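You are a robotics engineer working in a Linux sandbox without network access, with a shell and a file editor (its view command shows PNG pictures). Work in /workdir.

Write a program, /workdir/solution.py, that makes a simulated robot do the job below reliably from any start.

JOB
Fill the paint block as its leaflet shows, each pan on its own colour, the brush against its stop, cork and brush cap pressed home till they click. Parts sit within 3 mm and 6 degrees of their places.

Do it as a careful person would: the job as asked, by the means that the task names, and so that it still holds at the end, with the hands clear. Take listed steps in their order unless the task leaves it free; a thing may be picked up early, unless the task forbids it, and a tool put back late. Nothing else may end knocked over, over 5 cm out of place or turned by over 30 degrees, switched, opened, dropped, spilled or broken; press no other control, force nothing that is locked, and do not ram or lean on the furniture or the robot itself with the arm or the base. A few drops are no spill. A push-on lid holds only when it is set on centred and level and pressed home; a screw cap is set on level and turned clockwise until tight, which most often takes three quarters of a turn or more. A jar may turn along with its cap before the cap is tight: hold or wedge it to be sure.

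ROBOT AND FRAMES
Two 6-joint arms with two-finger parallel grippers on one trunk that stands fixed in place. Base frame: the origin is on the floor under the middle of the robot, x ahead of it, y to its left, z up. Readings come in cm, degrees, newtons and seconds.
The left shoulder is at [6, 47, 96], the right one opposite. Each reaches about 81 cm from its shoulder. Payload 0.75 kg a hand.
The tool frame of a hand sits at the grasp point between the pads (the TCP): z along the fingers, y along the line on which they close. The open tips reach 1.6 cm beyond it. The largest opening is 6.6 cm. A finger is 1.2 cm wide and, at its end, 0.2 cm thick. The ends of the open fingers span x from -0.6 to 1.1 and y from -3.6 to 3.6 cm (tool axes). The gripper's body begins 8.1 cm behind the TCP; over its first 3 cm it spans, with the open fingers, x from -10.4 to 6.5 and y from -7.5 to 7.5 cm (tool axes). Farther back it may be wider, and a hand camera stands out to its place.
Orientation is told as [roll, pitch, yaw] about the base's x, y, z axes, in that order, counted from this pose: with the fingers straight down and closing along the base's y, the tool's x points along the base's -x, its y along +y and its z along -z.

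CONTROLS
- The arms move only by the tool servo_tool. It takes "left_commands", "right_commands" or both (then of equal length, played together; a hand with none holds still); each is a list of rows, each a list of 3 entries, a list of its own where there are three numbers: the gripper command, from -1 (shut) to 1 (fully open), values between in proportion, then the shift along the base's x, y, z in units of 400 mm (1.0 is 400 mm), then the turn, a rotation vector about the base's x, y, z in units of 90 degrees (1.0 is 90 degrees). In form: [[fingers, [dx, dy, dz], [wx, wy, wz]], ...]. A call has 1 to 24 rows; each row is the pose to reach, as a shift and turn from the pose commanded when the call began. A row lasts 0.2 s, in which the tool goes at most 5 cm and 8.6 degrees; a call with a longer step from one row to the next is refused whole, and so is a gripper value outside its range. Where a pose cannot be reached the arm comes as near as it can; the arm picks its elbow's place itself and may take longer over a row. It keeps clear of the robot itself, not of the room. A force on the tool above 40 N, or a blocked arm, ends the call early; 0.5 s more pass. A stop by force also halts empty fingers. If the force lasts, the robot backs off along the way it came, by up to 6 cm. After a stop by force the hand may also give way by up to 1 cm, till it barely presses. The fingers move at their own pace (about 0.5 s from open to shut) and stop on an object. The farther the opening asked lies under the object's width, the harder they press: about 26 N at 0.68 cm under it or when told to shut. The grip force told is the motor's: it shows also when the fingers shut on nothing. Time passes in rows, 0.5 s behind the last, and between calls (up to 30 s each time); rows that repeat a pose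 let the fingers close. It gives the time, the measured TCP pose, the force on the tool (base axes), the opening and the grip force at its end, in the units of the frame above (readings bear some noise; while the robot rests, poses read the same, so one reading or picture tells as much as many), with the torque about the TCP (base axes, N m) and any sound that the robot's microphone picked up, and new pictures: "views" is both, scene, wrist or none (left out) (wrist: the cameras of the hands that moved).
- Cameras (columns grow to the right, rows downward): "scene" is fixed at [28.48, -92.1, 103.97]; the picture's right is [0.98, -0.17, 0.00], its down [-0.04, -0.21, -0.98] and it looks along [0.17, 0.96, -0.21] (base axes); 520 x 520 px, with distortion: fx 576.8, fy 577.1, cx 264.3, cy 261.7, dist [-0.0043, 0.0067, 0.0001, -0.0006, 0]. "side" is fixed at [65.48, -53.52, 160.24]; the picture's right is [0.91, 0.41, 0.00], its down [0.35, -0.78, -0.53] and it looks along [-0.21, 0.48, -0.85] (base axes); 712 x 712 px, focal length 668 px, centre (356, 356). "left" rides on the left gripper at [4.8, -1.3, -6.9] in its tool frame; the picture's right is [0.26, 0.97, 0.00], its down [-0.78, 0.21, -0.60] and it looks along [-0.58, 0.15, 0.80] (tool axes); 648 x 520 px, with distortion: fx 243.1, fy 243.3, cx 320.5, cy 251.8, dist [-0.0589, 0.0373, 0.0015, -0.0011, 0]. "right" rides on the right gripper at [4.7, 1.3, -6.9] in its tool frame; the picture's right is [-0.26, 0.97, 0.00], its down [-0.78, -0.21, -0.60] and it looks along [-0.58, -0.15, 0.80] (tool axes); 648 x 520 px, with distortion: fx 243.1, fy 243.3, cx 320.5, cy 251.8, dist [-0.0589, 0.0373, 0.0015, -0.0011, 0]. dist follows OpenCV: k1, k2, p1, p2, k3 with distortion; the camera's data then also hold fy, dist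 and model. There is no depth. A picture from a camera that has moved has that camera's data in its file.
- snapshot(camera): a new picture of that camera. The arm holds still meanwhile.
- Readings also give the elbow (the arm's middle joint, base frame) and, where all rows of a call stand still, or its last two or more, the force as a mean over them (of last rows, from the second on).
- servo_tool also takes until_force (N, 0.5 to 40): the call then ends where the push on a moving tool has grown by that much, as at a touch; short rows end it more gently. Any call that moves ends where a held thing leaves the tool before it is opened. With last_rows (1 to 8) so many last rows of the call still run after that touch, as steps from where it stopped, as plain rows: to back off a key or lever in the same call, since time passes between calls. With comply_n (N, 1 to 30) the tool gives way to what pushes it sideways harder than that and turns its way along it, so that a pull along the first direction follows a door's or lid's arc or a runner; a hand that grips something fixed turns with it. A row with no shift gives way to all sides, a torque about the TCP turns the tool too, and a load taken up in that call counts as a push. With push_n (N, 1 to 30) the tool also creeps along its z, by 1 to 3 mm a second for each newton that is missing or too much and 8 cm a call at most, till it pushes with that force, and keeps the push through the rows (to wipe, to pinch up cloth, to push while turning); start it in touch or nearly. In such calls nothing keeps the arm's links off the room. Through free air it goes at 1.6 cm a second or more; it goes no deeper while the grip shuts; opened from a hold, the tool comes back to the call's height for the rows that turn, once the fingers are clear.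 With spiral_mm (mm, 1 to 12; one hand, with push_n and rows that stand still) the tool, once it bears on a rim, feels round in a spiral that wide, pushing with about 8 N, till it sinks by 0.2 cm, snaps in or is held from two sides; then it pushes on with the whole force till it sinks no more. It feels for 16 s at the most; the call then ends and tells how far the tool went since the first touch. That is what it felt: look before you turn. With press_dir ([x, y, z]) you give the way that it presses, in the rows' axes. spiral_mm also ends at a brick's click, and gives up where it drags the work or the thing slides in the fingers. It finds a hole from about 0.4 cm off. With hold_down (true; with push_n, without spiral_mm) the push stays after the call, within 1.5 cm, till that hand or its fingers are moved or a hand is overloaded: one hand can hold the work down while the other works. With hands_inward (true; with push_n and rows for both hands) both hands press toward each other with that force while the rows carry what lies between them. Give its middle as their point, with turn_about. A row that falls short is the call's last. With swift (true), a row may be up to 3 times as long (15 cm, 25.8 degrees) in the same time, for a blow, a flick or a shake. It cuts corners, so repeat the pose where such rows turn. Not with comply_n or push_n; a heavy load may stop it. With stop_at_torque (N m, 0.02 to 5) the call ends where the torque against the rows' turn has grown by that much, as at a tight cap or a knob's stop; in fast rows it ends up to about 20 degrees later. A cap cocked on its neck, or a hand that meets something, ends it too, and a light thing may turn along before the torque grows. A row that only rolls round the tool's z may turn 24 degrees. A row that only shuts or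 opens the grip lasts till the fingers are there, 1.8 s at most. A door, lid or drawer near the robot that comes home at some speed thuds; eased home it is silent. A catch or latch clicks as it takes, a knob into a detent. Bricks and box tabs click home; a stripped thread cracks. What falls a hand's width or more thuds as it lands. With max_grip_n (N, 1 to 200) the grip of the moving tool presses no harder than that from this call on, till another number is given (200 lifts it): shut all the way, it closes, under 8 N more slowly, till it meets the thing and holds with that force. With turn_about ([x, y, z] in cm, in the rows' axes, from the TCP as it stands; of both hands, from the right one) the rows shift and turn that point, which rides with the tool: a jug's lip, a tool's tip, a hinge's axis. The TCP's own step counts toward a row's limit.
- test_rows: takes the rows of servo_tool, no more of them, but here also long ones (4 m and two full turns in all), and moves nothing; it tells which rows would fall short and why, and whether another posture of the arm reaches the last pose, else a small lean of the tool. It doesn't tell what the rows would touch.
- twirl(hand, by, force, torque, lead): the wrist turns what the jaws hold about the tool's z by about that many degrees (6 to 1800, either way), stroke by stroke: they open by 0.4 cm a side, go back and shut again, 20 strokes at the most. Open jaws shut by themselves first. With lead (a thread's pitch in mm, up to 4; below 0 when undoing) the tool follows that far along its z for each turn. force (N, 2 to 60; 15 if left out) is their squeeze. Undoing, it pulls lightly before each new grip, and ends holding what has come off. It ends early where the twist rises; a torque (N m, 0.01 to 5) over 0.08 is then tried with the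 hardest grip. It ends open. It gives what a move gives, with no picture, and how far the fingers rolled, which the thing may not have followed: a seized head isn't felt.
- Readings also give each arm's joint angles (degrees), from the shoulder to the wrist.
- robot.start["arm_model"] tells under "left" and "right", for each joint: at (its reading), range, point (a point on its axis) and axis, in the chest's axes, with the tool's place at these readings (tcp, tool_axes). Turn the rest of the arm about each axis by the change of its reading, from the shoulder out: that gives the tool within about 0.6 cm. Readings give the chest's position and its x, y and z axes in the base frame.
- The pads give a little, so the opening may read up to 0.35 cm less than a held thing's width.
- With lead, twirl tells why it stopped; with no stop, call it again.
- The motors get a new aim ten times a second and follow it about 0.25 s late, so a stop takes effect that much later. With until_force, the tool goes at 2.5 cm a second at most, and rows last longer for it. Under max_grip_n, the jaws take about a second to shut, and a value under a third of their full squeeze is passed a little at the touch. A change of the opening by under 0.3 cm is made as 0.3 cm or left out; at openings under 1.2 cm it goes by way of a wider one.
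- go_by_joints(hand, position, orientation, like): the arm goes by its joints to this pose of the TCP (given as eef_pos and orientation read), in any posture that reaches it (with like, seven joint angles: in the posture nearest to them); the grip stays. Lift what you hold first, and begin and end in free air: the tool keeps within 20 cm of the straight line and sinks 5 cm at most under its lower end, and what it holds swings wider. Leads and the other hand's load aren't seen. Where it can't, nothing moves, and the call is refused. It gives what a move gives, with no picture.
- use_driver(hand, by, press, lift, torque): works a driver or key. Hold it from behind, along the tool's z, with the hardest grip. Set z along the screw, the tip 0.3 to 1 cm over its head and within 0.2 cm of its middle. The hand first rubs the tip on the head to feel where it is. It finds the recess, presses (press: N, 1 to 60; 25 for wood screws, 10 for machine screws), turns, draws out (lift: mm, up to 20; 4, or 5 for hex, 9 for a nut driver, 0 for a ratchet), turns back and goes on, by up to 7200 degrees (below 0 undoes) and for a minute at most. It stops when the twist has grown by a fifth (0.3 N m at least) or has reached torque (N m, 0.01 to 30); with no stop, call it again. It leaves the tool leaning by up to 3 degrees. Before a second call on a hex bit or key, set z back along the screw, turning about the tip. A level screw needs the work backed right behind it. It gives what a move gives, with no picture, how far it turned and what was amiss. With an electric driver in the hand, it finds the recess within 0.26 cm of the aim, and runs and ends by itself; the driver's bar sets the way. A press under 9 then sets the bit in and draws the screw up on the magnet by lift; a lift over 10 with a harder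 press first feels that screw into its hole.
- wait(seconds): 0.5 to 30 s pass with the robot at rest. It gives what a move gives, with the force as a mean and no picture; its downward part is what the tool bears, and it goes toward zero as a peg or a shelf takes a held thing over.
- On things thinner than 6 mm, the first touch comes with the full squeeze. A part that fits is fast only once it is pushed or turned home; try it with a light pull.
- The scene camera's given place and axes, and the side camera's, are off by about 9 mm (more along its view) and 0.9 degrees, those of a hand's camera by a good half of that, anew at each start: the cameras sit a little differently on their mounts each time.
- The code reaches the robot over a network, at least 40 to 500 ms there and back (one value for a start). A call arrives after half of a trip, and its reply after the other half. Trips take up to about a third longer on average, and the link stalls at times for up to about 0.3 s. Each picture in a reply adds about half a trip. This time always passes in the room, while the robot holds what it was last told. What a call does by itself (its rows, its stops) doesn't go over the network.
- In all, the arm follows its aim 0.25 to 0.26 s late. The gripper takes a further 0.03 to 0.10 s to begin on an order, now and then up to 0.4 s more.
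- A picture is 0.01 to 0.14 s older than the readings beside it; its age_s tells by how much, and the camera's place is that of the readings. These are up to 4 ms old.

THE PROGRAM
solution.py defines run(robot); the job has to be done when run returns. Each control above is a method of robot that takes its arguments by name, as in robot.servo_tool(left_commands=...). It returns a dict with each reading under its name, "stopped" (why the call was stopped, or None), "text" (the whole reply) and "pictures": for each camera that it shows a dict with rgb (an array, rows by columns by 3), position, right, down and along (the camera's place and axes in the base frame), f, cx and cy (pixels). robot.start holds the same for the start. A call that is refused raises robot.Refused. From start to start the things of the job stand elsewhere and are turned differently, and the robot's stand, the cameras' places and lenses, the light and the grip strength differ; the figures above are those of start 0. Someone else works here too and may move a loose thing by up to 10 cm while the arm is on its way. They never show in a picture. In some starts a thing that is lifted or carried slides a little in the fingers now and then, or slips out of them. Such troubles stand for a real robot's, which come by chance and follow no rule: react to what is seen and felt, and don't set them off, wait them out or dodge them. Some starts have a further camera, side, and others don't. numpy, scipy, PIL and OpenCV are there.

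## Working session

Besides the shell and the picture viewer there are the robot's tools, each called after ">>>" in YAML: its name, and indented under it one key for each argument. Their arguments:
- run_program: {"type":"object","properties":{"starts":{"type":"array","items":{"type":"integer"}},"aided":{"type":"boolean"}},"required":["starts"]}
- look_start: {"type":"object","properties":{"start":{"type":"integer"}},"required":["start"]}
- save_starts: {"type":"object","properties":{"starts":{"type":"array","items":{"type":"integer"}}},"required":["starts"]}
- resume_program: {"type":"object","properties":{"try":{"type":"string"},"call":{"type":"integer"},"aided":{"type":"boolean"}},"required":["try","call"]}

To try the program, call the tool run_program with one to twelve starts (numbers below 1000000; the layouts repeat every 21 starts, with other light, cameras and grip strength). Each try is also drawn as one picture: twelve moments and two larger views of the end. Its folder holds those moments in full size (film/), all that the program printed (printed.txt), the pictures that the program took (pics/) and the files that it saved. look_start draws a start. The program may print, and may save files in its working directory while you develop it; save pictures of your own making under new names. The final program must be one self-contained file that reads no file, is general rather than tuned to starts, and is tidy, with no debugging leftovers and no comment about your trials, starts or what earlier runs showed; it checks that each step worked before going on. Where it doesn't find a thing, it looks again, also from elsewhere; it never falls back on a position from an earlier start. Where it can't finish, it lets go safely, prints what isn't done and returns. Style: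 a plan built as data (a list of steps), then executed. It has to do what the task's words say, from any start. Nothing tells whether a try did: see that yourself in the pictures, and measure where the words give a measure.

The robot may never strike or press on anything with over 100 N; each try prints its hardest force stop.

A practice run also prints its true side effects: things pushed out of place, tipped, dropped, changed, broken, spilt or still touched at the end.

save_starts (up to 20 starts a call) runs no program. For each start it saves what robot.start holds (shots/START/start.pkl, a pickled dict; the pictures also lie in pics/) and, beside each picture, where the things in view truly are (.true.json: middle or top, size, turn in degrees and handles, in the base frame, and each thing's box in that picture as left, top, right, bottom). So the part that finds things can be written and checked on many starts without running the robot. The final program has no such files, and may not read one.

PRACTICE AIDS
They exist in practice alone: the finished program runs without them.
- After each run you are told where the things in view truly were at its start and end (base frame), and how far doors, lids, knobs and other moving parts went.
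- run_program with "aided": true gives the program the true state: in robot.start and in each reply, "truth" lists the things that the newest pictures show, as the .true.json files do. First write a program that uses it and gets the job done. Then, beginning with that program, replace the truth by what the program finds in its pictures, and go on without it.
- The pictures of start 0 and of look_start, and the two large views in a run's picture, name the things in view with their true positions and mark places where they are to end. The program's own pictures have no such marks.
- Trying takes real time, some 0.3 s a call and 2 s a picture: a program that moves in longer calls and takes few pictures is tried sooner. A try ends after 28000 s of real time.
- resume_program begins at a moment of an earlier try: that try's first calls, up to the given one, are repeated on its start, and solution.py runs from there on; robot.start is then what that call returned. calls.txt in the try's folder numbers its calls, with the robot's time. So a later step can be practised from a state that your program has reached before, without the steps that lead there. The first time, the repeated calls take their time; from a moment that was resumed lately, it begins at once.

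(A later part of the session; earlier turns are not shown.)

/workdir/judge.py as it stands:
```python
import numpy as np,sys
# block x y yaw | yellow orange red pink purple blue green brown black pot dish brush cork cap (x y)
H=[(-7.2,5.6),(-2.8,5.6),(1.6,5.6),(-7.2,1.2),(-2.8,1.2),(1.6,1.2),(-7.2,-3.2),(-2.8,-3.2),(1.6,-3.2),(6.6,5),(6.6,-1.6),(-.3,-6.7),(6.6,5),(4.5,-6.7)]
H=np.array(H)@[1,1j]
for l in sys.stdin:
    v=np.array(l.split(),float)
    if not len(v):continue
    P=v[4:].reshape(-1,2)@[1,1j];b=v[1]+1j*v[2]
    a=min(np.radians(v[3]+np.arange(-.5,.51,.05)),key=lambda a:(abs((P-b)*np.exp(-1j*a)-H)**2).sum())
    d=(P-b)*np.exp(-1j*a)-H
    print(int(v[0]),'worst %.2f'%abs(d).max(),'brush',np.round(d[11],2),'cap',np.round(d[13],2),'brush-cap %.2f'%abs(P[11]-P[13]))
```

```bash
cd /workdir && python judge.py <<'E'
130 46.1 4.8 -87 51.3 12.2 51.6 7.8 51.7 3.4 46.9 12.1 47.1 7.6 47.3 3.3 42.5 11.8 42.7 7.5 42.9 3.1 51.4 -1.6 44.8 -1.9 39.3 4.8 51.4 -1.6 39.5 0.0
131 45.7 -1.3 -89 51.2 6.0 51.3 1.6 51.3 -2.8 46.8 5.9 46.8 1.5 47.0 -2.9 42.4 5.8 42.5 1.5 42.6 -3.0 50.8 -7.9 44.3 -8.0 39.0 -1.1 50.8 -7.9 39.1 -6.0
132 46.3 1.2 -94 52.3 8.0 52.0 3.7 51.7 -0.7 47.9 8.4 47.7 3.9 47.3 -0.5 43.6 8.6 43.3 4.2 43.0 -0.2 50.8 -5.7 44.3 -5.3 39.7 1.9 50.8 -5.7 39.3 -2.9
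133 46.3 1.2 -90 52.0 8.5 52.0 4.1 51.9 -0.4 47.6 8.4 47.6 4.0 47.6 -0.4 43.2 8.4 43.2 4.0 43.2 -0.4 51.3 -5.4 44.8 -5.3 39.7 1.6 51.3 -5.4 39.7 -3.3
134 45.5 2.9 -85 50.4 10.6 50.7 6.2 51.1 1.9 46.0 10.2 46.4 5.9 46.8 1.5 41.6 9.9 42.0 5.5 42.4 1.1 51.0 -3.2 44.4 -3.8 38.8 2.6 51.0 -3.2 39.2 -2.2
135 45.9 -4.7 -85 50.8 2.9 51.1 -1.4 51.5 -5.8 46.4 2.6 46.8 -1.9 47.3 -6.3 42.0 2.1 42.5 -2.3 42.9 -6.6 51.4 -10.9 44.8 -11.5 39.2 -5.1 51.4 -10.9 39.6 -9.9
136 45.8 -1.8 -92 51.6 5.2 51.5 0.8 51.3 -3.7 47.3 5.3 47.1 0.9 46.9 -3.5 42.9 5.5 42.8 1.1 42.6 -3.3 50.5 -8.7 44.0 -8.4 39.1 -1.2 50.5 -8.7 38.9 -6.0
137 45.6 -4.3 -79 49.8 3.8 50.5 -0.4 51.4 -4.7 45.4 3.0 46.3 -1.3 47.1 -5.6 41.1 2.2 42.0 -2.1 42.8 -6.5 51.7 -9.8 45.3 -11.0 38.9 -5.2 51.7 -9.8 39.8 -10.0
138 45.8 2.3 -89 51.3 9.6 51.5 5.2 51.4 0.8 46.9 9.5 47.0 5.1 47.0 0.7 42.5 9.5 42.6 5.1 42.6 0.7 50.9 -4.3 44.3 -4.3 39.2 2.5 50.9 -4.3 39.2 -2.3
139 45.8 -2.4 -85 50.8 5.2 51.2 0.9 51.5 -3.6 46.4 4.8 46.8 0.5 47.2 -4.0 42.1 4.4 42.4 0.1 42.8 -4.3 51.4 -8.6 44.8 -9.2 39.2 -2.8 51.4 -8.6 39.5 -7.6
140 45.9 1.6 -103 52.9 7.3 52.0 3.1 50.9 -1.2 48.7 8.4 47.7 4.1 46.7 -0.2 44.4 9.4 43.4 5.1 42.3 0.9 49.2 -5.9 42.7 -4.4 39.4 3.5 49.2 -5.9 38.2 -1.2
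141 46.4 1.3 -97 52.8 7.8 52.3 3.4 51.7 -0.9 48.5 8.3 48.0 3.9 47.4 -0.5 44.2 8.9 43.6 4.5 43.1 0.1 50.6 -5.9 44.0 -5.0 39.8 2.5 50.6 -5.9 39.1 -2.3
E
grep -n -A400 "== seat the pot" runs/037_start136/dev.txt | grep -v "   block " | cut -c1-230 | head -230
```

```text
130 worst 0.11 brush (-0.01-0.09j) cap (-0-0.11j) brush-cap 4.80
131 worst 0.12 brush (-0.01+0j) cap (0.09+0.02j) brush-cap 4.90
132 worst 0.11 brush (0.02+0.07j) cap (0.04-0.02j) brush-cap 4.82
133 worst 0.15 brush (-0.09+0.1j) cap (0.01+0.11j) brush-cap 4.90
134 worst 0.15 brush (-0+0j) cap (0.01-0.03j) brush-cap 4.82
135 worst 0.13 brush (0.09-0.01j) cap (0.11-0.05j) brush-cap 4.82
136 worst 0.10 brush (-0.02-0.02j) cap (-0.01-0.02j) brush-cap 4.80
137 worst 0.12 brush (-0.08-0.05j) cap (0.01-0.07j) brush-cap 4.88
138 worst 0.14 brush (0.02+0.1j) cap (0.02+0.04j) brush-cap 4.80
139 worst 0.16 brush (0.13+0.09j) cap (0.14-0.03j) brush-cap 4.81
140 worst 0.16 brush (-0.04-0.06j) cap (0.01-0.14j) brush-cap 4.85
141 worst 0.10 brush (-0.06+0j) cap (-0.01-0.09j) brush-cap 4.85
235:[186] == seat the pot t 40
236-[186] pick pot right at [ 53.71 -34.25  73.83] lean 9 swerve 0
238-[187]    sight pot 0.89 0.73 [ 53.27 -33.71  73.88] [-0.44  0.44  0.04 -2.83  0.5   0.01]
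239-[190]    picked True 3.89 [-0.07  0.   -0.12 -0.24 -0.14 -0.12]
241-[191]    feel pot 0.05 [-0.18  0.01 -0.05 -0.33 -5.44  0.01]
242-[191]    feel pot 0.26 [-0.07 -0.01 -0.1  -1.55 -3.02  0.29]
243-[191]    feel pot 0.25 [-0.2  -0.    0.03 -1.3   0.22  0.24]
244-[191]    feel pot 0.39 [-0.95 -0.01 -0.02 -0.18  4.7   0.02]
245-[191]    feel pot 0.52 [-0.93 -0.   -0.01  0.04 13.05 -0.05]
246-[191]    feel pot 0.50 [-0.6  -0.04  0.19 -0.6  10.89  0.08]
247-[191]    feel pot 0.45 [-0.05 -0.01  0.16 -0.67  6.74  0.1 ]
248-[191]    feel pot 0.24 [-0.15  0.02 -0.43 -1.54 -5.53  0.27]
249-[191]    feel pot 0.36 [-0.27  0.01 -0.22 -0.76  1.16  0.14]
250-[191]    feel pot 0.39 [-0.38 -0.    0.12  0.1   6.82 -0.05]
251-[191]    feel pot 0.34 [-0.4   0.02  0.32  0.12  8.97 -0.03]
252-[191]    feel pot 0.63 [-0.55  0.    0.68  0.02 16.84 -0.05]
253-[191]    feel pot 0.14 [ 0.29 -0.02  0.04  1.31  7.3  -0.28]
254-[191]    feel pot 0.24 [-0.15 -0.01 -0.19 -2.03  4.95  0.36]
255-[191]    feel pot 0.32 [ 0.38  0.   -0.07 -0.77  1.14  0.14]
256-[191]    feel pot 0.38 [ 0.53  0.02  0.07 -0.05  0.61  0.  ]
257-[191]    feel pot 0.23 [ 0.65 -0.    0.17 -1.07 -1.07  0.2 ]
258-[191]    feel pot 0.17 [ 0.38  0.   -0.19 -1.5  -1.63  0.28]
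259-[191]    feel pot 0.17 [-0.09  0.02  0.08 -1.09  4.71  0.19]
260-[191]    feel pot 0.04 [ 0.02  0.   -0.02 -1.32 -5.81 -0.17]
261-[191]    feel pot 0.05 [-0.03 -0.   -0.   -0.5  -0.44 -0.07]
262-[191]    feel pot 0.62 [-0.56 -0.06 -0.22 -1.06 -2.77 -0.15]
263-[191]    feel pot 0.92 [-0.59 -0.02  0.11 -0.34 -0.43 -0.05]
264-[191]    feel pot 0.92 [-0.53 -0.02  0.67 -0.37 -0.82 -0.05]
265-[191]    feel pot 0.49 [ 0.67 -0.    0.49 -0.72 -6.76 -0.08]
266-[191]    feel pot 0.11 [  0.04  -0.01  -0.1   -0.02 -10.99   0.04]
267-[191]    feel pot 0.67 [-0.29  0.1  -0.46  0.93 -0.48  0.16]
268-[191]    feel pot 0.91 [ 0.04 -0.01 -0.35 -0.23 -0.03 -0.04]
269-[191]    feel pot 0.94 [ 0.09 -0.02  0.22 -0.33 -0.37 -0.05]
270-[191]    feel pot 0.91 [ 0.13 -0.03  0.8  -0.42 -0.64 -0.06]
271-[191]    feel pot 0.15 [ 0.09  0.01  0.01 -0.36 -6.58 -0.03]
272-[191]    feel pot 0.45 [-0.83  0.02 -0.19  1.34  4.06  0.18]
273-[191]    feel pot 0.67 [ 0.34  0.11 -0.32  1.04 -0.14  0.17]
274-[191]    feel pot 0.89 [ 0.48  0.06 -0.07  0.87  0.98  0.11]
275-[191]    feel pot 0.92 [ 0.77 -0.02  0.34 -0.35 -0.27 -0.05]
276-[191]    feel pot 0.16 [-0.27 -0.    0.09 -2.    4.51 -0.28]
277-[191]    feel pot 0.20 [-0.43 -0.   -0.13 -1.4   8.03 -0.23]
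278-[191]    feel pot 0.04 [  0.27   0.     0.24  -0.33 -10.01  -0.12]
279-[191]    feel pot 0.04 [-0.02 -0.   -0.01  0.31  6.98  0.12]
280-[191]    feel pot 0.39 [-0.22  0.08 -0.33 -0.44 -6.82 -0.26]
281-[191]    feel pot 0.41 [ 0.18  0.05  0.13  0.21 -4.8   0.11]
282-[191]    feel pot 0.57 [  0.5   -0.04   0.72   0.83 -15.11   0.54]
283-[191]    feel pot 0.30 [ 0.14  0.01  0.13  2.09 -3.88  1.09]
284-[191]    feel pot 0.03 [-0.01 -0.   -0.01  1.87 -1.72  0.96]
285-[191]    feel pot 0.38 [-0.41  0.03 -0.53 -1.17 -1.96 -0.62]
286-[191]    feel pot 0.41 [-0.08 -0.   -0.06 -0.19  1.02 -0.1 ]
287-[191]    feel pot 0.35 [ 0.64  0.07  0.32  0.67 -6.71  0.36]
288-[191]    feel pot 0.27 [ 0.47  0.03  0.37  1.12 -9.5   0.61]
289-[191]    feel pot 0.28 [ 0.65  0.01  0.3   1.96 -3.05  1.02]
290-[191]    feel pot 0.07 [ 0.01  0.01  0.02 -3.99 -1.27 -2.02]
291-[191]    feel pot 0.35 [-0.21  0.02 -0.26  0.52  0.92  0.27]
292-[191]    feel pot 0.39 [ 0.38  0.    0.13 -1.13 -1.29 -0.59]
293-[191]    feel pot 0.31 [ 0.9   0.02  0.46  0.46 -9.74  0.28]
294-[191]    feel pot 0.33 [ 0.69  0.04  0.59  1.35 -7.25  0.71]
295-[191]    feel pot 0.22 [-0.21  0.   -0.17 -1.47  3.37 -0.76]
296-[191] TROUBLE the pot sits badly in the fingers ['act', 'seat', 'insert', 'bring']
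297-[191] == make safe t 41
299-[193]    FOUND BLOCK [46.5  -2.69 -1.58]
301-[194]    feel pot 0.92 [-0.02 -0.    0.01 -0.07  0.31  0.  ]
303-[197]    sight pot 0.89 0.80 [ 47.06 -17.54  73.91] [-0.01 -0.01 -0.05 -0.15  0.26  0.  ]
304-[197]    put down
305-[197] == look over the table t 42
306-[197] block [ 46.51  -2.66 -90.21] front 36.5 {'cork': [63.2, -31.4], 'brush': [42.8, -25.4], 'cap': [52.4, -51.8], 'pot': [47.1, -17.5]} []
307-[197] == draw the block near t 42
308-[197] == seat the red pan t 42
309-[197] == seat the orange pan t 42
310-[197] == seat the yellow pan t 42
311-[197] == seat the blue pan t 42
312-[197] == seat the purple pan t 42
313-[197] == seat the pink pan t 42
314-[197] == seat the black pan t 42
315-[197] == seat the brown pan t 42
316-[197] == seat the green pan t 42
317-[197] == seat the dish t 42
318:[197] == seat the pot t 42
319-[197] pick pot right at [ 47.07 -17.53  73.91] lean 9 swerve 0
321-[198]    sight pot 0.90 0.76 [ 47.08 -17.61  73.83] [ 0.02 -0.07 -0.08  0.05 -0.28  0.  ]
322-[201]    picked True 3.89 [-0.02  0.   -0.02  0.01 -0.02  0.47]
324-[202]    feel pot 0.95 [ 0.03  0.01  0.13  0.3  -0.21  0.  ]
325-[203]    guide swerve 0 [-0.29  0.04  1.19] F[0 0 1]
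326-[205]    guide swerve 0 [ 0.06 -0.05  0.28] F[-6 -5  1] | [-0.01 -0.04  0.22] F[ 6  5 -3]
328-[207]    seated? pot 0.89 0.83 [ 0.01 -0.06 -0.09 -0.21  0.56 -0.  ]
329-[207]    inspect pot [ 0.06  0.01 -0.09 -0.56 -0.21 -0.  ]
330-[207] == cork the pot t 43
331-[207] pick cork right at [ 63.2  -31.38  74.04] lean 9 swerve 0
333-[208]    sight cork 0.91 0.87 [ 63.17 -31.6   73.93] [-0.02 -0.22 -0.11 -0.33  0.16  0.  ]
334-[211]    picked True 3.85 [-0.12  0.   -0.15 -0.17 -0.11  0.08]
336-[212]    feel cork 0.94 [-0.15  0.04  0.1   0.53  0.95 -0.01]
337-[213]    guide swerve 0 [-0.07 -0.1   1.53] F[ 5  4 -2]
338-[215]    guide swerve 0 [ 0.24 -0.15  1.05] F[-2 -2  8] | [ 0.51 -0.16  0.95] F[5 4 3]
340-[217]    seated? cork 0.93 0.91 [-0.   -0.06  0.13  0.29  0.84  0.  ]
341-[217]    inspect cork [ 0.06 -0.    0.13 -0.84  0.29  0.  ]
342-[221]    press [('right', array([-0., -0., -6.]), array([51.45, -9.36, 80.52]), [2.7, 1.6, 6.3])]
343-[222]    press [('right', array([ -0.,  -0., -11.]), array([51.33, -9.43, 80.46]), [2.4, 1.7, 8.4])]
344-[223]    note ['heard: snap'] None
345-[223]    press [('right', array([ -0.,  -0., -16.]), array([51.26, -9.52, 80.42]), [2.0, 1.1, 14.4])]
346-[224]    press [('right', array([0., 0., 0.]), array([51.3 , -9.47, 80.44]), [0.3, 0.0, 0.9])]
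348-[226]    seated? cork 0.88 0.86 [-0.12 -0.12  0.08 -0.95  1.26 -0.  ]
349-[226]    inspect cork [ 0.12 -0.12  0.08 -1.25 -0.96  0.  ]
350-[226] == lay the brush against its stop t 44
351-[226] pick brush right at [ 42.78 -25.39  75.1 ] lean 15 swerve -104
353-[227]    sight brush 0.82 0.78 [ 42.73 -25.56  75.39] [-0.05 -0.17  0.28 -0.76 -0.24 -0.41]
354-[230]    picked True 1.17 [-0.05  0.   -0.04  0.1  -0.07  0.09]
356-[231]    feel brush 0.73 [-0.04 -0.03 -0.1   0.    0.24  0.31]
357-[235]    guide swerve -143 [ 0.54 -0.    0.22] F[-2 -2  1] | [-0.1   0.    0.07] F[-4 -4  1] | [-0.11  0.02  0.04] F[-4 -8  4]
358-[236]    press [('right', array([0., 0., 0.]), array([39.83, -1.68, 75.98]), [2.0, 2.4, 0.2])]
360-[238]    seated? brush 0.83 0.82 [ 0.07  0.08  0.14 -0.   -0.    0.1 ]
361-[238]    inspect brush [-0.08  0.07  0.14 -0.   -0.    0.1 ]
362-[238] == lead the cap over the bristles t 44
364-[240]    sight cap 0.97 0.96 [ 52.25 -51.96  74.65] [-0.14 -0.12 -0.02  0.19  0.49  0.63]
365-[240]    mouth False [41.68 30.18 11.3 ] [167.04 137.88  68.89] [ 52.25 -51.96  74.65] 157.97964938772006
366-[240] pick cap right at [ 52.25 -51.96  74.65] lean 0 swerve -16
368-[242]    sight cap 1.00 0.95 [ 52.36 -51.93  74.63] [ 0.11  0.02 -0.02  0.15  0.37  0.19]
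369-[245]    picked True 1.19 [ 0.01  0.   -0.04 -0.12  0.08  0.06]
371-[247]    feel cap 1.00 [ 0.06 -0.01  0.01  0.   -0.01 -0.16]
372-[248]    face_bristles brush 0.98 [-0.08  0.07  0.02  0.   -0.04  0.47]
373-[248]    feel cap 0.96 [-0.02  0.01  0.01 -0.    0.28  0.24]
374-[249]    face_bristles brush 0.98 [-0.12  0.08 -0.01 -0.    0.03  0.24]
375-[249]    feel cap 0.96 [ 0.09 -0.   -0.11 -0.    0.23  0.17]
376-[249]    faced tip [ 1.38  0.1  -0.01] mouth [ 2.22  0.06 -0.05]
377-[252]    guide swerve -140 [ 3.57  0.32 -0.14] F[-5 -8  2] | [3.52 0.34 0.45] F[-1 -2 -3] | [2.46 0.35 0.42] F[-4 -6  0]
378-[253]    guide swerve -140 [ 2.29  0.26 -0.04] F[-2 -7  1]
379-[255] == press the cap home t 45
382-[257]    cap_on_bristles cap 0.54 [ 1.5   0.46  0.11  0.   -0.06  2.24]
383-[257] TROUBLE the cap doesn't lie between its pegs ['act', 'press_cap', 'g', 'cap_on_bristles']
384-[257] == make safe t 46
386-[260]    FOUND BLOCK [46.63 -1.68 -1.63]
387-[260] == look over the table t 46
388-[260] block [ 46.63  -1.68 -93.49] front 36.5 {'brush': [39.9, -1.0]} ['cap']
389-[260] == draw the block near t 46
390-[260] == seat the red pan t 46
391-[260] == seat the orange pan t 46
392-[260] == seat the yellow pan t 46
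393-[260] == seat the blue pan t 46
394-[260] == seat the purple pan t 46
395-[260] == seat the pink pan t 46
396-[260] == seat the black pan t 46
397-[260] == seat the brown pan t 46
398-[260] == seat the green pan t 46
399-[260] == seat the dish t 46
400:[260] == seat the pot t 46
401-[260] == cork the pot t 46
402-[260] == lay the brush against its stop t 46
404-[261]    seated? brush 0.84 0.81 [ 0.11  0.14  0.14 -0.36  0.01  1.78]
405-[261]    inspect brush [-0.15  0.11  0.14 -0.   -0.37  1.78]
406-[261] == lead the cap over the bristles t 46
407-[263]    resting recognise 2 cap 0.23 [40.1  -7.49 75.6 ] tilt 0 top 0
408-[263]    recognise; still lost []
409-[263] pick cap right at [39.9 -9.3 76.3] lean 15 swerve -139
411-[267]    tight hold [ 0.75  0.   -0.35] span 1.3
412-[267]    picked True 1.17 [-0.   -0.   -0.04  0.04 -0.02  0.08]
414-[269]    feel cap 1.00 [ 0.09  0.02  0.03  0.   -0.21  0.12]
415-[271]    press [('right', array([0., 0., 0.]), array([ 46.34, -15.63,  74.19]), [-0.8, -2.3, -1.1])]
417-[273]    sight cap 0.91 0.84 [ 46.26 -16.1   74.67] [0.06 0.17 0.06 1.73 4.85 0.29]
418-[273]    put down
420-[275]    sight cap 0.94 0.90 [ 46.26 -16.06  74.65] [ 0.    0.04 -0.02 -1.59  0.2  -0.11]
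421-[275]    mouth False [86.88 80.59 41.19] [137.45 107.45  50.07] [ 46.26 -16.06  74.65] 82.69970482497806
422-[275] pick cap right at [ 46.26 -16.06  74.65] lean 0 swerve -135
424-[277]    sight cap 1.00 0.99 [ 46.19 -16.2   74.65] [-0.07 -0.14 -0.    0.87 -0.11 -0.07]
425-[280]    picked True 1.21 [-0.1   0.    0.02 -0.05 -0.08  0.16]
427-[281]    feel cap 1.00 [ 0.03  0.01 -0.07  0.    0.17 -0.51]
428-[282]    face_bristles brush 0.95 [-0.2   0.19 -0.   -0.    0.    1.4 ]
429-[282]    feel cap 1.00 [-0.01  0.01 -0.02  0.    0.25 -0.17]
430-[283]    face_bristles brush 0.95 [-0.2   0.17  0.    0.   -0.    1.61]
431-[283]    feel cap 1.00 [-0.02  0.02  0.03  0.   -0.24  0.46]
432-[283]    faced tip [1.29 0.35 0.  ] mouth [1.87 0.22 0.07]
433-[286]    guide swerve -144 [ 2.93  0.12 -0.02] F[-2 -2  1] | [2.76 0.09 0.59] F[ 0  0 -2] | [ 1.85 -0.03  0.59] F[-3 -4  0]
434-[287]    guide swerve -144 [1.79 0.01 0.01] F[-3 -4  2]
435-[289] == press the cap home t 52
437-[290]    cap_on_bristles cap 0.82 [ 0.55  0.04  0.04  0.    0.35 -0.16]
438-[290]    cap on bristles: way 1.7530723383701043
439-[297]    press [('right', array([ 0.,  0., -4.]), array([39.35, -8.59, 75.72]), [-2.2, -4.3, 0.8]), ('left', array([ -0.,  -0., -15.]), array([40.33,  7.26, 75.8 ]), [4.5, -4.7, 11.8])]
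440-[298]    press [('right', array([ 1.,  3., -4.]), array([39.34, -7.94, 75.78]), [1.9, -1.2, 1.0]), ('left', array([ -0.,  -3., -15.]), array([40.28,  7.26, 75.81]), [4.9, -0.6, 13.5])]
441-[299]    press [('right', array([ 2.,  6., -4.]), array([39.31, -7.43, 75.9 ]), [2.1, -4.4, 2.0]), ('left', array([ -0.,  -6., -15.]), array([40.24,  7.25, 75.82]), [5.2, 6.1, 14.2])]
442-[300]    note ['heard: snap'] None
443-[300]    note ['heard: snap'] None
444-[300]    press [('right', array([ 2.,  9., -4.]), array([39.33, -7.23, 75.94]), [-1.8, -13.8, 1.6]), ('left', array([ -1.,  -9., -15.]), array([40.  ,  6.95, 75.81]), [7.3, 7.9, 12.8])]
445-[301]    press [('right', array([-0., -0., -2.]), array([39.32, -7.22, 75.85]), [0.3, 1.0, -0.9]), ('left', array([ -0.,  -0., -10.]), array([39.9 ,  6.93, 75.81]), [3.5, -5.5, 7.1])]
446-[304]    press [('left', array([0., 0., 0.]), array([39.87,  6.99, 75.83]), [0.0, 0.9, 0.7])]
447-[305] == see that the capped brush lies against its stop t 53
449-[308]    seated? capped brush 0.87 0.82 [-0.06  0.16 -0.07  1.33 -0.08 -0.22]
450-[308]    inspect capped brush [-0.15 -0.07 -0.07 -0.    1.33 -0.21]
451-[308] == check the filled block t 53
453-[309]    seated? black 1.00 0.99 [ 0.04 -0.02 -0.   -0.45 -0.72 -0.  ]
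454-[309]    seated? blue 1.00 0.93 [ 0.    0.04 -0.06 -0.74  0.27  0.  ]
455-[309]    seated? brown 1.00 0.93 [ 0.05  0.02 -0.08 -1.12  0.02  0.  ]
456-[309]    seated? cork 0.84 0.83 [-0.13 -0.04  0.1  -1.02 -0.81 -0.  ]
457-[309]    seated? dish 0.99 0.95 [-0.   -0.05  0.05 -1.11 -0.27 -0.  ]
458-[309]    seated? green 0.96 0.92 [ 0.02 -0.   -0.06 -1.51  0.72  0.  ]
459-[309]    seated? orange 0.87 0.67 [ 0.03  0.06 -0.11 -2.13  2.36  0.01]
460-[309]    seated? pink 0.84 0.81 [ 0.06  0.02 -0.2  -4.41  2.14  0.01]
462-[311]    seated? pink 0.96 0.95 [ 0.02 -0.15 -0.22  0.55  1.24  0.  ]
463-[311]    inspect pink [ 0.14  0.03 -0.22 -1.27  0.48 -0.  ]
464-[311]    seated? purple 0.99 0.98 [ 0.01  0.06 -0.12 -1.8  -0.06  0.  ]
465-[311]    seated? red 0.88 0.84 [ 0.03 -0.01 -0.11 -1.97  1.41  0.01]
466-[311]    seated? yellow 0.83 0.75 [ 0.04  0.04 -0.15 -4.46  3.78  0.02]
468-[312]    seated? yellow 0.87 0.87 [ 0.1  -0.1  -0.3   0.12  0.57  0.  ]
469-[312]    inspect yellow [ 0.1   0.11 -0.3  -0.57  0.08 -0.  ]
470-[312] TROUBLE the yellow has come out of its place ['act', 'check']
471-[312] == make safe t 54
473-[314]    FOUND BLOCK [46.46 -1.63 -1.63]
474-[314] == look over the table t 55
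475-[314] block [ 46.46  -1.63 -93.63] front 36.5 {'yellow': [52.5, 5.2]} []
476-[314] == draw the block near t 55
477-[314] == seat the red pan t 55
478-[314] == seat the orange pan t 55
479-[314] == seat the yellow pan t 55
480-[314] pick yellow left at [52.51  5.21 74.67] lean 18 swerve 0
482-[315]    seated? yellow 0.84 0.84 [-0.   -0.01  0.05 -0.51 -0.3   0.  ]
483-[318]    picked True 2.64 [0.08 0.   0.01 0.07 0.22 0.07]
485-[319]    feel yellow 0.98 [-0.15 -0.    0.13 -0.47 -0.81 -0.  ]
486-[320]    guide swerve 0 [-0.3   0.08  1.02] F[-5  6  1]
487-[322]    guide swerve 0 [0.02 0.   0.29] F[-9  7  2] | [0.02 0.02 0.03] F[ 6 -6 -2]
489-[324]    update refused [ 46.36  -1.43 -93.18]
490-[324]    update refused [ 46.36  -1.43 -93.18]
492-[325]    FOUND BLOCK [46.42 -1.46 -1.63]
494-[326]    seated? yellow 0.82 0.82 [ 0.1  -0.02 -0.27  0.89  1.83  0.  ]
495-[326]    inspect yellow [ 0.02  0.11 -0.27 -1.88  0.79  0.  ]
496-[326] TROUBLE the yellow doesn't sit in its well ['act', 'seat']
497-[326] == make safe t 56
499-[328]    FOUND BLOCK [46.43 -1.49 -1.63]
500-[328] == look over the table t 56
501-[328] block [ 46.43  -1.49 -93.18] front 36.5 {'yellow': [52.4, 5.4]} []
502-[328] == draw the block near t 56
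503-[328] == seat the red pan t 56
504-[328] == seat the orange pan t 56
```

```bash
cd /workdir && cat src/k_job.py src/l_run.py
```

```text
# ---------------------------------------------------------------- the steps of the job

def way_in(name):
    """A round part's way home in three moves, each a list of (ahead, up, tipped in degrees) from its home.

    It comes tipped, so that its low edge dips into the well and is led to the middle by the well's far wall.
    """
    if name == "cork":
        return [(-0.1, 1.36, 5)], [(-0.1 + 0.02 * k, 1.36 - 0.2 * k, 5) for k in range(1, 6)], [(0, -0.04, 0)]
    low = 0.1 * SIZES[name][0]
    slide = zip(*[np.interp(range(9), [0, 3, 8], knots) for knots in ([-0.3, -0.28, 0.12], [0.9 + low, 0.65, 0.25])])
    return [(-0.3, 1.0 + low, 6)], [(x, z, 6) for x, z in slide], [(-0.1 if name == "pot" else 0, 0.05, 0)]


def offset(ahead, up, tipped=0, aside=0):
    return frame(turn(LEFT * np.radians(tipped)), (ahead, aside, up))


def lies_home(miss):
    ends = carry(miss, [BRUSH_TIP, -BRUSH_TIP]) - [BRUSH_TIP, -BRUSH_TIP]
    return -0.6 < miss[0, 3] < 0.2 and abs(miss[1, 3]) < 0.3 and abs(ends[:, 1]).max() < 0.5 and ends[:, 2].max() < 0.52


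class Job(Dragging):
    """The steps. One whose result already holds does nothing."""

    corked = capped = False                             # whether the cork and the cap have clicked

    def bring(self, arm, over):
        """Carries the held part to a pose near its home and looks at both. Gives its home as seen from there."""
        name = arm.part
        for _ in range(3):
            home, relief, reserve = self.berth(name)
            pose = way_to(arm, name, home, inv(arm.held), relief - 0.2, reserve - 1.25)[1]
            if pose is None:
                raise Trouble(f"the {name} can't be put home as it is held")
            seat = inv(self.block) @ pose
            self.travel(arm, pose @ over @ inv(arm.held), look=True)
            view = self.look(arm)
            if not self.feel(view):
                raise Trouble(f"the {name} sits badly in the fingers")
            if view.block is None:
                self.find_block(arm)
            elif norm(gap(arm.pose @ arm.held, view.block @ seat @ over)[:3]) < 1.2:
                return view.block @ seat
        raise Trouble(f"the {name} doesn't come over its place")

    def guide(self, arm, home, moves, free=False):
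        """Leads the held part through poses near its home, one call for each list of them."""
        for move in moves:
            tools = [home @ offset(*point) @ inv(arm.held) for point in move]
            arm.follow(arm.line(tools[0], 0.3) if len(tools) == 1 else arm.through(tools), free=free)

    def insert(self, name):
        """Fetches a round part and lets go of it in its place."""
        arm = self.fetch(name)
        moves = way_in(name)
        home = self.bring(arm, offset(0, moves[0][0][1] + 0.9 + DROOP.get(name, 0) / 2, moves[0][0][2]))
        self.guide(arm, home, moves[:1], free=True)
        self.guide(arm, home, moves[1:])
        self.let_go(arm)
        return arm

    def inspect(self, arm, name):
        """How a part sits: its pose relative to its home, from the picture just taken or else from a new one."""
        self.loose[name] = self.home(name)
        self.lost.pop(name, None)
        view = self.look(arm)
        if view.block is None:
            self.find_block(arm)
            self.loose[name] = self.home(name)
            self.view_from(arm, middle(name, self.home(name)), 7)
            view = self.look(arm)
        home = (self.block if view.block is None else view.block) @ HOMES[name]
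        fit = fit_seated(view, name, home)
        if fit.merit < 0.3:
            self.lose(name)
            raise Trouble(f"the {name} is not in its place")
        self.loose[name] = fit.world
        return inv(home) @ fit.world

    def settle_in(self, name):
        self.seated.add(name)
        del self.loose[name]

    def touch(self, arm, point, alone=True, lean=10):
        """Brings the shut fingertips down to a point."""
        ways = [(pitch, side) for pitch in range(lean - 6, 42, 3) for side in range(-60, 61, 20)]
        tools = np.array([tool_at(point, arm.bearing(point) + side, pitch) for pitch, side in np.radians(ways)])
        best = cheapest(arm, tools, abs(np.array(ways) - (lean, 0)) @ (1, 0.3), self.relief() - 0.8, 0, 0.5)[1]
        if best is None:
            raise Trouble(f"the {arm.side} fingertips can't get there")
        arm.width = 0
        self.travel(arm, shifted(tools[best], UP * 1.5), alone)
        arm.descend(tools[best], 0.7)

    def seat(self, name):
        """A pan, the dish or the pot goes into its well; if it sticks aslant, its high side is pushed down."""
        if name in self.seated:
            return
        radius, height = SIZES[name]
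        arm = self.insert(name)
        for pushes_left in (2, 1, 0):
            miss = self.inspect(arm, name)
            if is_home(miss):
                return self.settle_in(name)
            if not pushes_left or tilt(miss) < 0.04:
                raise Trouble(f"the {name} doesn't sit in its well")
            pose = self.loose[name]
            high = -unit(pose[:3, 2] * (1, 1, 0))
            self.touch(arm, carry(pose, UP * height) + high * (radius / 2 if name in PAINT else radius - 0.15))
            arm.move(shifted(arm.pose, -0.6 * UP - 0.4 * high), 0.2, free=False)
            arm.lift(1.5)
            arm.width = open_for(name)
            arm.lift(1.5, look=True)

    def cork(self):
        """The cork is set on the pot and pressed till it clicks."""
        if "cork" in self.seated:
            return
        if self.corked:
            arm = self.nearest_arm(self.home("cork")[:3, 3])
        else:
            for each in self.arms:
                each.clicked = False
            arm = self.insert("cork")
            self.inspect(arm, "cork")
        for _ in range(2):
            pose = self.loose.get("cork", self.home("cork"))
            self.touch(arm, carry(pose, UP * (SIZES["cork"][1] - 0.1)) - pose[:3, 2] * (1, 1, 0) * 5)
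            for force in (6, 11, 16, 22, 28):
                press({arm: -UP * force})
                self.corked |= arm.clicked
                if self.corked:
                    break
            press({arm: np.zeros(3)})
            arm.lift(1.5)
            arm.width = open_for("cork")
            arm.lift(2.0, look=True)
            if is_home(self.inspect(arm, "cork")) and self.corked:
                return self.settle_in("cork")
        raise Trouble("the cork doesn't click home")

    def lay(self, name):
        """The brush is laid between its pegs and slid against its stop."""
        if name not in self.loose and name not in self.lost:
            return
        if name in self.loose and lies_home(inv(self.home(name)) @ self.loose[name]):
            self.look_at(self.right, name)
            if lies_home(self.inspect(self.right, name)):
                return self.settle_in(name)
        arm = self.fetch(name)
        home = self.bring(arm, offset(0.6, 1.8))
        arm.reach(home @ offset(0.6, 0.85) @ inv(arm.held), 0.3, 0.22, 3)
        self.guide(arm, home, [[(0.6, 0.15)], [(-0.35, 0.15)], [(-0.35, -0.05)]])
        self.let_go(arm)
        if not lies_home(self.inspect(arm, name)):
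            raise Trouble(f"the {name} doesn't lie against its stop")
        self.settle_in(name)

    def face_bristles(self, arm, home):
        """Brings the cap's mouth in front of the brush's tip, by sight. Gives the tip's place from the cap's home."""
        brush = home @ inv(HOMES["cap"]) @ HOMES["brush"]
        tip = carry(inv(home) @ brush, BRUSH_TIP)
        for look, height in enumerate([1.2] + [0.12] * 6):
            arm.move(home @ offset(tip[0] + 2.7, height, 0, tip[1]) @ inv(arm.held), 0.4, look=True)
            view = hand_view(arm)
            fit = fit_part(view, "brush", brush, [0.3, 0.4, 0.05], [0.01, 0.3, 2], [0.6, 0.7, 0],
                           outline=bristle_outline)
            if fit.share > 0.7 and fit.sought > 16:
                tip = carry(inv(home) @ fit.world, BRUSH_TIP)
            elif look == 0:
                break
            felt, miss = self.feel(view), carry(inv(home) @ arm.pose @ arm.held, CAP_MOUTH) - tip
            if felt and abs(miss[1]) < 0.17 and -0.1 < miss[2] < 0.28:
                return tip
        raise Trouble("the cap doesn't come in front of the bristles")

    def thread(self):
        """The cap takes the bristles in, is lifted over the pegs and left to roll in between them."""
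        if "brush" not in self.seated:
            return
        arm = self.fetch("cap")
        home = self.bring(arm, offset(0, 3, 0, 1))
        self.mouth_known = False
        self.unseat("brush")
        x, y, _ = self.face_bristles(arm, home) + 1.55 * AHEAD
        self.guide(arm, home, [[(x, 0.05, 0, y)], [(x - 0.05, 0.7, 0, y / 2)], [(1.8, 0.7)]], free=True)
        self.guide(arm, home, [[(1.7, 0.1)]])
        self.release(arm, 1.0)
        arm.lift(2.5)
        self.seated.add(CAPPED)
        del self.loose["cap"], self.loose["brush"]

    def cap_on_bristles(self, arm):
        """Looks whether the cap lies in line with the brush. Gives its home, and how far it still is from there."""
        view, home = self.close_look(arm, "cap", 2.5)
        fit = fit_part(view, "cap", home @ offset(1.2, 0), [1.5, 0.3, 0.1], [0.01, 0.7, 3], [1.6, 0.5, 0])
        miss = (inv(home) @ fit.world)[:3, 3]
        if fit.share * colour_merit(view, "cap", fit.world) < 0.4 or not -0.5 < miss[0] < 2.5 or abs(miss[1]) > 0.6:
            self.seated.remove(CAPPED)
            self.loose["brush"], self.lost["cap"] = self.home("brush"), fit.world
            raise Trouble("the cap doesn't lie between its pegs")
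        return shifted(home, home[:3, 1] * miss[1] / 2), miss[0]

    def press_cap(self):
        """The cap is held low by its closed end and pressed on till it clicks, while the left hand holds the block."""
        if self.capped:
            return
        arm = self.right
        home, way = self.cap_on_bristles(arm)
        inward, across = -home[:3, 0], home[:3, 1]
        self.touch(self.left, carry(self.block, STEADY), alone=False, lean=30)
        arm.descend(home @ offset(way + 0.2, -0.18) @ holds_for("cap", STEEPEST)[0][1], 0.8)
        arm.grip(0)
        arm.clicked, start = False, carry(arm.pose, TIP)
        anchors = {self.left: self.left.joints, arm: arm.line(shifted(arm.pose, way / 2 * inward), 1.0)[-1]}
        for force in range(0, 22, 3):
            if not spans(arm, "cap"):
                break
            press({arm: force * (inward + 0.2 * across) - 4 * UP, self.left: -15 * UP - force * inward}, anchors)
            if arm.clicked or norm(carry(arm.pose, TIP) - start - way * inward) > max(way + 0.3, 1.0):
                break
        self.capped = arm.clicked
        press({arm: -2 * UP, self.left: -10 * UP})
        arm.grip(span("cap") + 1.3)
        arm.lift(3.5)
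        press({self.left: np.zeros(3)})
        self.left.lift(4)
        if not self.capped:
            raise Trouble("the cap doesn't click home")
        self.unseat(CAPPED)

    def look_at(self, arm, name, height=5.0):
        """Takes a close picture of a part's home."""
        arm.width = open_for(name)
        if name in RODS:
            hold = holds_for(name, STEEPEST)[0][1]
            self.travel(arm, shifted(self.home(name) @ hold, UP * height), look=True)
        else:
            self.view_from(arm, middle(name, self.home(name)), height)

    def close_look(self, arm, name, height):
        """A close picture of a part's home, and that home as seen from there."""
        for _ in range(3):
            self.look_at(arm, name, height)
            before, view = self.survey.place, self.look(arm)
            if view.block is None:
                self.find_block(arm)
            elif extent(self.survey.place - before) < 1.0:
                return view, view.block @ HOMES[name]
        raise Trouble("the block doesn't show from close by")

    def check(self):
        """A last look at all the parts; one that is not home after all is left to be done again."""
        self.right.width = OPEN
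        self.view_from(self.right, self.block[:3, 3], 10)
        view = self.look(self.right)
        for name in sorted(self.seated - {"pot", CAPPED}):
            home = (self.block if view.block is None else view.block) @ HOMES[name]
            fit = fit_seated(view, name, home)
            if fit.merit < 0.3 or not is_home(inv(home) @ fit.world):
                arm = self.nearest_arm(home[:3, 3])
                self.look_at(arm, name)
                self.unseat(name)
                if not is_home(self.inspect(arm, name)):
                    raise Trouble(f"the {name} has come out of its place")
                self.settle_in(name)

    def withdraw(self):
        """Leaves the hands empty and clear of the table."""
        for arm in self.arms:
            self.empty(arm)
        for arm in self.arms:
            self.park(arm)

    def undone(self):
        """The names of the parts that are not home."""
        home = self.seated | set(RODS if self.capped and CAPPED in self.seated else ())
        return [name for name in PARTS if name not in home]
# ---------------------------------------------------------------- the plan

PLAN = [("look over the table", Job.look_over),
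        ("draw the block near", Job.draw_block_near),
        *[(f"seat the {name} pan", Job.seat, name) for name in PAINT],
        ("seat the dish", Job.seat, "dish"),
        ("seat the pot", Job.seat, "pot"),
        ("cork the pot", Job.cork),
        ("lay the brush against its stop", Job.lay, "brush"),
        ("lead the cap over the bristles", Job.thread),
        ("press the cap home", Job.press_cap),
        ("see that the capped brush lies against its stop", Job.lay, CAPPED),
        ("check the filled block", Job.check)]
ATTEMPTS = 6


def attempt(title, action, *arguments):
    """Runs an action and tells whether it went through; whatever stopped it is printed."""
    try:
        action(*arguments)
        return True
    except Exception as trouble:
        print(f"{title}: {trouble}")
        return False


def run(robot):
    """Works through the plan; after a trouble it makes safe and takes the plan from the top again."""
    job, troubles, step = Job(robot), [0] * len(PLAN), 0
    while step < len(PLAN):
        title, action, *arguments = PLAN[step]
        if attempt(title, action, job, *arguments):
            step += 1
            continue
        attempt("make safe", job.recover)
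        troubles[step] += 1
        if troubles[step] == ATTEMPTS:
            break
        if troubles[step] == ATTEMPTS // 2:
            attempt("look over the table again", job.look_again)
        step = 0
    attempt("withdraw", job.withdraw)
    if step < len(PLAN):
        print(f"not done: {PLAN[step][0]}; not in place: {', '.join(job.undone()) or 'nothing'}")
    else:
        print("the paint block is filled")
```

```bash
cd /workdir && grep -n -A200 "^\[328\] == seat the yellow" runs/037_start136/dev.txt | cut -c1-200 | grep -v "== seat the [a-z]* pan t\|== draw" | head -120; echo; grep -n "   block " runs/037_start136/dev.txt | sed -n '1,200p' | awk '{print}' | tail -n 45 | cut -c1-120
```

```text
506-[328] pick yellow left at [52.47  5.42 74.64] lean 18 swerve 0
507-[329]    block left 0.69/0.87 118 [-0.1   0.05  0.03  0.59  0.46 -0.06]
508-[329]    seated? yellow 0.91 0.91 [ 0.01 -0.04  0.11 -0.92 -1.43  0.  ]
509-[332]    picked True 2.64 [0.26 0.   0.18 0.03 0.56 0.01]
510-[333]    block left 0.67/0.86 113 [-0.04  0.06  0.04  0.72  1.02 -0.12]
511-[333]    feel yellow 1.00 [-0.1   0.01  0.07 -0.04 -0.57 -0.  ]
512-[334]    guide swerve 0 [-0.44 -0.06  1.07] F[-7  6  0]
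513-[336]    guide swerve 0 [ 0.   -0.04  0.2 ] F[-7  7  3] | [ 0.02  0.01 -0.01] F[ 7 -6 -2]
514-[338]    block left 0.64/0.83 122 [ 0.06 -0.05  0.08  0.43  0.44  0.24]
515-[338]    seated? yellow 0.96 0.95 [ 0.09 -0.06 -0.18 -0.3  -0.19  0.  ]
516-[338]    inspect yellow [ 0.05  0.1  -0.18  0.21 -0.29 -0.  ]
523-[338] == seat the dish t 57
524-[338] == seat the pot t 57
525-[338] == cork the pot t 57
526-[338] == lay the brush against its stop t 57
527-[338] == lead the cap over the bristles t 57
528-[338] == press the cap home t 57
529-[338] == see that the capped brush lies against its stop t 57
530-[338] == check the filled block t 57
531-[340]    block right 0.86/0.99 314 [ 0.13  0.02 -0.04  0.2   0.06 -0.03]
532-[340]    seated? black 1.00 0.99 [ 0.02 -0.01 -0.02 -0.38 -0.63 -0.  ]
533-[340]    seated? blue 0.99 0.92 [-0.01  0.02 -0.09 -0.69  0.26  0.  ]
534-[340]    seated? brown 1.00 0.93 [ 0.04 -0.02 -0.04 -1.37 -0.13  0.  ]
535-[340]    seated? cork 0.84 0.83 [-0.13 -0.04  0.08 -0.71 -0.99 -0.  ]
536-[340]    seated? dish 1.00 0.98 [ 0.02 -0.02  0.03 -0.62 -0.49 -0.  ]
537-[340]    seated? green 0.94 0.90 [ 0.    0.03 -0.07 -1.18  1.31  0.01]
538-[340]    seated? orange 0.87 0.69 [ 0.05  0.08 -0.15 -1.8   2.26  0.01]
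539-[340]    seated? pink 0.87 0.84 [ 0.04  0.02 -0.18 -4.5   2.51  0.01]
540-[342]    block left 0.71/0.93 203 [-0.11  0.04  0.01  0.25  0.33  0.08]
541-[342]    seated? pink 0.97 0.96 [ 0.03 -0.12 -0.19  0.33  0.64  0.  ]
542-[342]    inspect pink [ 0.12  0.04 -0.19 -0.65  0.29  0.  ]
543-[342]    seated? purple 0.99 0.98 [ 0.04  0.07 -0.13 -1.54 -0.34  0.  ]
544-[342]    seated? red 0.86 0.81 [ 0.09 -0.01 -0.15 -1.81  1.27  0.01]
545-[342]    seated? yellow 0.80 0.73 [ 0.02  0.02 -0.11 -4.16  3.87  0.02]
546-[343]    block left 0.71/0.93 156 [-0.01  0.02 -0.01  0.33  0.21  0.06]
547-[343]    seated? yellow 0.91 0.91 [ 0.1  -0.06 -0.27  0.21  0.99  0.  ]
548-[343]    inspect yellow [ 0.06  0.1  -0.27 -1.    0.16 -0.  ]
549-[343] TROUBLE the yellow has come out of its place ['act', 'check']
550-[343] == make safe t 58
551-[345]    block left 0.73/0.99 289 [ 0.04 -0.08  0.05  0.27  0.29 -0.24]
552-[345]    FOUND BLOCK [46.43 -1.5  -1.63]
553-[345] == look over the table t 58
554-[345] block [ 46.43  -1.5  -93.2 ] front 36.5 {'yellow': [52.4, 5.4]} []
559-[345] pick yellow left at [52.45  5.42 74.63] lean 18 swerve 0
560-[346]    block left 0.67/0.84 123 [-0.11  0.1   0.02  0.64  0.59  0.  ]
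561-[346]    seated? yellow 0.90 0.89 [-0.04  0.01  0.11 -0.33 -0.75  0.  ]
562-[350]    picked True 2.64 [ 0.05  0.   -0.01  0.07 -0.04 -0.09]
563-[351]    block left 0.74/0.90 106 [-0.08  0.1   0.02  0.53  0.82  0.34]
564-[351]    feel yellow 0.98 [-0.11  0.01  0.11  0.01 -0.4  -0.  ]
565-[352]    guide swerve 0 [-0.31  0.01  0.98] F[ 1 -1  2]
566-[354]    guide swerve 0 [ 0.01 -0.02  0.27] F[-7  7  2] | [-0.06 -0.03  0.01] F[ 6 -6 -3]
567-[356]    block left 0.64/0.83 121 [ 0.02 -0.01  0.03  0.47  0.45  0.21]
568-[356]    seated? yellow 0.81 0.81 [ 0.05 -0.07 -0.21 -0.21  0.02  0.  ]
569-[356]    inspect yellow [ 0.07  0.06 -0.21 -0.01 -0.21 -0.  ]
576-[356] == seat the dish t 59
577-[356] == seat the pot t 59
578-[356] == cork the pot t 59
579-[356] == lay the brush against its stop t 59
580-[356] == lead the cap over the bristles t 59
581-[356] == press the cap home t 59
582-[356] == see that the capped brush lies against its stop t 59
583-[356] == check the filled block t 59
584-[358]    block right 0.86/1.00 314 [ 0.16 -0.02  0.01  0.14  0.11 -0.04]
585-[358]    seated? black 1.00 0.99 [ 0.04  0.01 -0.04  0.2  -0.99 -0.  ]
586-[358]    seated? blue 1.00 0.94 [-0.    0.02 -0.1  -0.73  0.22  0.  ]
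587-[358]    seated? brown 1.00 0.93 [ 0.06 -0.02 -0.04 -1.7  -0.45  0.  ]
588-[358]    seated? cork 0.81 0.79 [-0.12 -0.06  0.06 -1.02 -1.38 -0.  ]
589-[358]    seated? dish 0.99 0.98 [ 0.01 -0.02  0.01 -0.78 -0.38  0.  ]
590-[358]    seated? green 0.92 0.88 [ 0.04  0.03 -0.08 -1.75  0.64  0.  ]
591-[358]    seated? orange 0.91 0.72 [ 0.05  0.04 -0.11 -1.95  1.71  0.01]
592-[358]    seated? pink 0.81 0.78 [ 0.06  0.06 -0.21 -4.27  2.53  0.01]
593-[360]    block left 0.74/0.95 210 [-0.12  0.   -0.    0.1   0.35 -0.04]
594-[360]    seated? pink 0.93 0.92 [ 0.   -0.1  -0.17  0.62  1.23 -0.  ]
595-[360]    inspect pink [ 0.1   0.01 -0.17 -1.25  0.57 -0.  ]
596-[360]    seated? purple 0.97 0.97 [ 0.01  0.04 -0.08 -1.8   0.26  0.  ]
597-[360]    seated? red 0.88 0.85 [ 0.05 -0.02 -0.11 -1.58  1.55  0.01]
598-[360]    seated? yellow 0.86 0.75 [-0.01  0.02 -0.13 -4.24  4.05  0.02]
599-[361]    block left 0.75/0.94 153 [-0.01  0.02  0.01  0.18  0.21  0.13]
600-[361]    seated? yellow 0.93 0.92 [-0.   -0.03 -0.18  0.72  1.03  0.  ]
601-[361]    inspect yellow [ 0.03 -0.   -0.18 -1.06  0.68 -0.  ]
602-[361] == withdraw t 60
603-[362] end block [ 46.31  -1.36 -92.43]

332:[208]    block right 0.00/0.00 0 [-0.99  1.01  0.    0.   -0.   -0.  ]
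335:[212]    block right 0.73/0.95 182 [-0.01 -0.02 -0.    0.03 -0.01  0.04]
339:[217]    block right 0.77/0.96 191 [ 0.02  0.01 -0.02  0.01 -0.26 -0.06]
347:[226]    block right 0.76/0.97 204 [-0.03  0.01 -0.01 -0.05 -0.25 -0.11]
352:[227]    block right 0.73/0.93 148 [-0.01 -0.05  0.07  0.17  0.17  0.25]
355:[231]    block right 0.78/0.93 149 [ 0.   -0.01  0.01  0.05 -0.08  0.  ]
359:[238]    block right 0.82/0.94 192 [ 0.03  0.03 -0.01  0.13 -0.16 -0.  ]
363:[240]    block right 0.00/0.00 0 [-1.  1.  0. -0. -0. -0.]
367:[242]    block right 0.00/0.00 0 [-1.  1. -0. -0. -0. -0.]
370:[247]    block right 0.84/0.96 95 [-0.03 -0.09 -0.05 -0.19  0.17 -0.09]
380:[256]    block right 0.83/0.92 88 [ 0.11  0.95  0.    0.45  0.58 -3.19]
381:[257]    block right 0.84/0.92 93 [ 0.02  0.01 -0.04  0.08  0.68 -0.18]
385:[260]    block right 0.81/1.00 321 [ 0.05  0.02 -0.01  0.34 -0.01  0.  ]
403:[261]    block right 0.84/1.00 216 [-0.01  0.01  0.01  0.29  0.04  0.19]
410:[264]    block right 0.78/0.95 139 [-0.01  0.04  0.01  0.05  0.02 -0.21]
413:[269]    block right 1.00/1.00 54 [-0.03 -0.12  0.11  2.11  0.87 -0.34]
416:[273]    block right 0.98/0.98 56 [-0.   -0.06  0.07  1.97  0.86 -0.37]
419:[275]    block right 0.56/0.75 218 [ 0.04  0.06 -0.03 -0.1   0.05 -0.07]
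423:[277]    block right 0.63/0.91 46 [-0.05 -0.11 -0.06  0.38  0.31 -0.53]
426:[281]    block right 0.89/0.95 98 [-0.07  0.02 -0.04 -0.02  0.54  0.61]
436:[290]    block right 0.86/0.90 94 [ 0.03  0.01  0.05  0.57  0.17 -0.18]
448:[308]    block right 0.85/1.00 208 [-0.07  0.13 -0.03  0.28  0.06  0.28]
452:[309]    block right 0.83/1.00 314 [ 0.02 -0.03 -0.03  0.36  0.01 -0.12]
461:[311]    block left 0.69/0.93 203 [-0.06  0.05  0.02  0.41  0.41  0.17]
467:[312]    block left 0.64/0.87 151 [-0.06  0.01  0.05  0.38  0.16  0.01]
472:[314]    block left 0.74/0.96 287 [ 0.06 -0.07  0.07  0.44  0.39 -0.23]
481:[315]    block left 0.65/0.82 124 [-0.08  0.09  0.06  0.59  0.14  0.25]
484:[319]    block left 0.70/0.84 109 [-0.05  0.15  0.06  0.87  1.28  0.08]
488:[324]    block left 0.68/0.87 115 [ 0.05 -0.03  0.23  0.65  0.64  0.04]
491:[325]    block left 0.76/0.99 287 [ 0.06 -0.03  0.02  0.39  0.41  0.06]
493:[326]    block left 0.74/0.93 182 [-0.04  0.01 -0.    0.16  0.02  0.28]
498:[328]    block left 0.75/1.00 286 [ 0.05 -0.04  0.04  0.35  0.47 -0.23]
507:[329]    block left 0.69/0.87 118 [-0.1   0.05  0.03  0.59  0.46 -0.06]
510:[333]    block left 0.67/0.86 113 [-0.04  0.06  0.04  0.72  1.02 -0.12]
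514:[338]    block left 0.64/0.83 122 [ 0.06 -0.05  0.08  0.43  0.44  0.24]
531:[340]    block right 0.86/0.99 314 [ 0.13  0.02 -0.04  0.2   0.06 -0.03]
540:[342]    block left 0.71/0.93 203 [-0.11  0.04  0.01  0.25  0.33  0.08]
546:[343]    block left 0.71/0.93 156 [-0.01  0.02 -0.01  0.33  0.21  0.06]
551:[345]    block left 0.73/0.99 289 [ 0.04 -0.08  0.05  0.27  0.29 -0.24]
560:[346]    block left 0.67/0.84 123 [-0.11  0.1   0.02  0.64  0.59  0.  ]
563:[351]    block left 0.74/0.90 106 [-0.08  0.1   0.02  0.53  0.82  0.34]
567:[356]    block left 0.64/0.83 121 [ 0.02 -0.01  0.03  0.47  0.45  0.21]
584:[358]    block right 0.86/1.00 314 [ 0.16 -0.02  0.01  0.14  0.11 -0.04]
593:[360]    block left 0.74/0.95 210 [-0.12  0.   -0.    0.1   0.35 -0.04]
599:[361]    block left 0.75/0.94 153 [-0.01  0.02  0.01  0.18  0.21  0.13]
```

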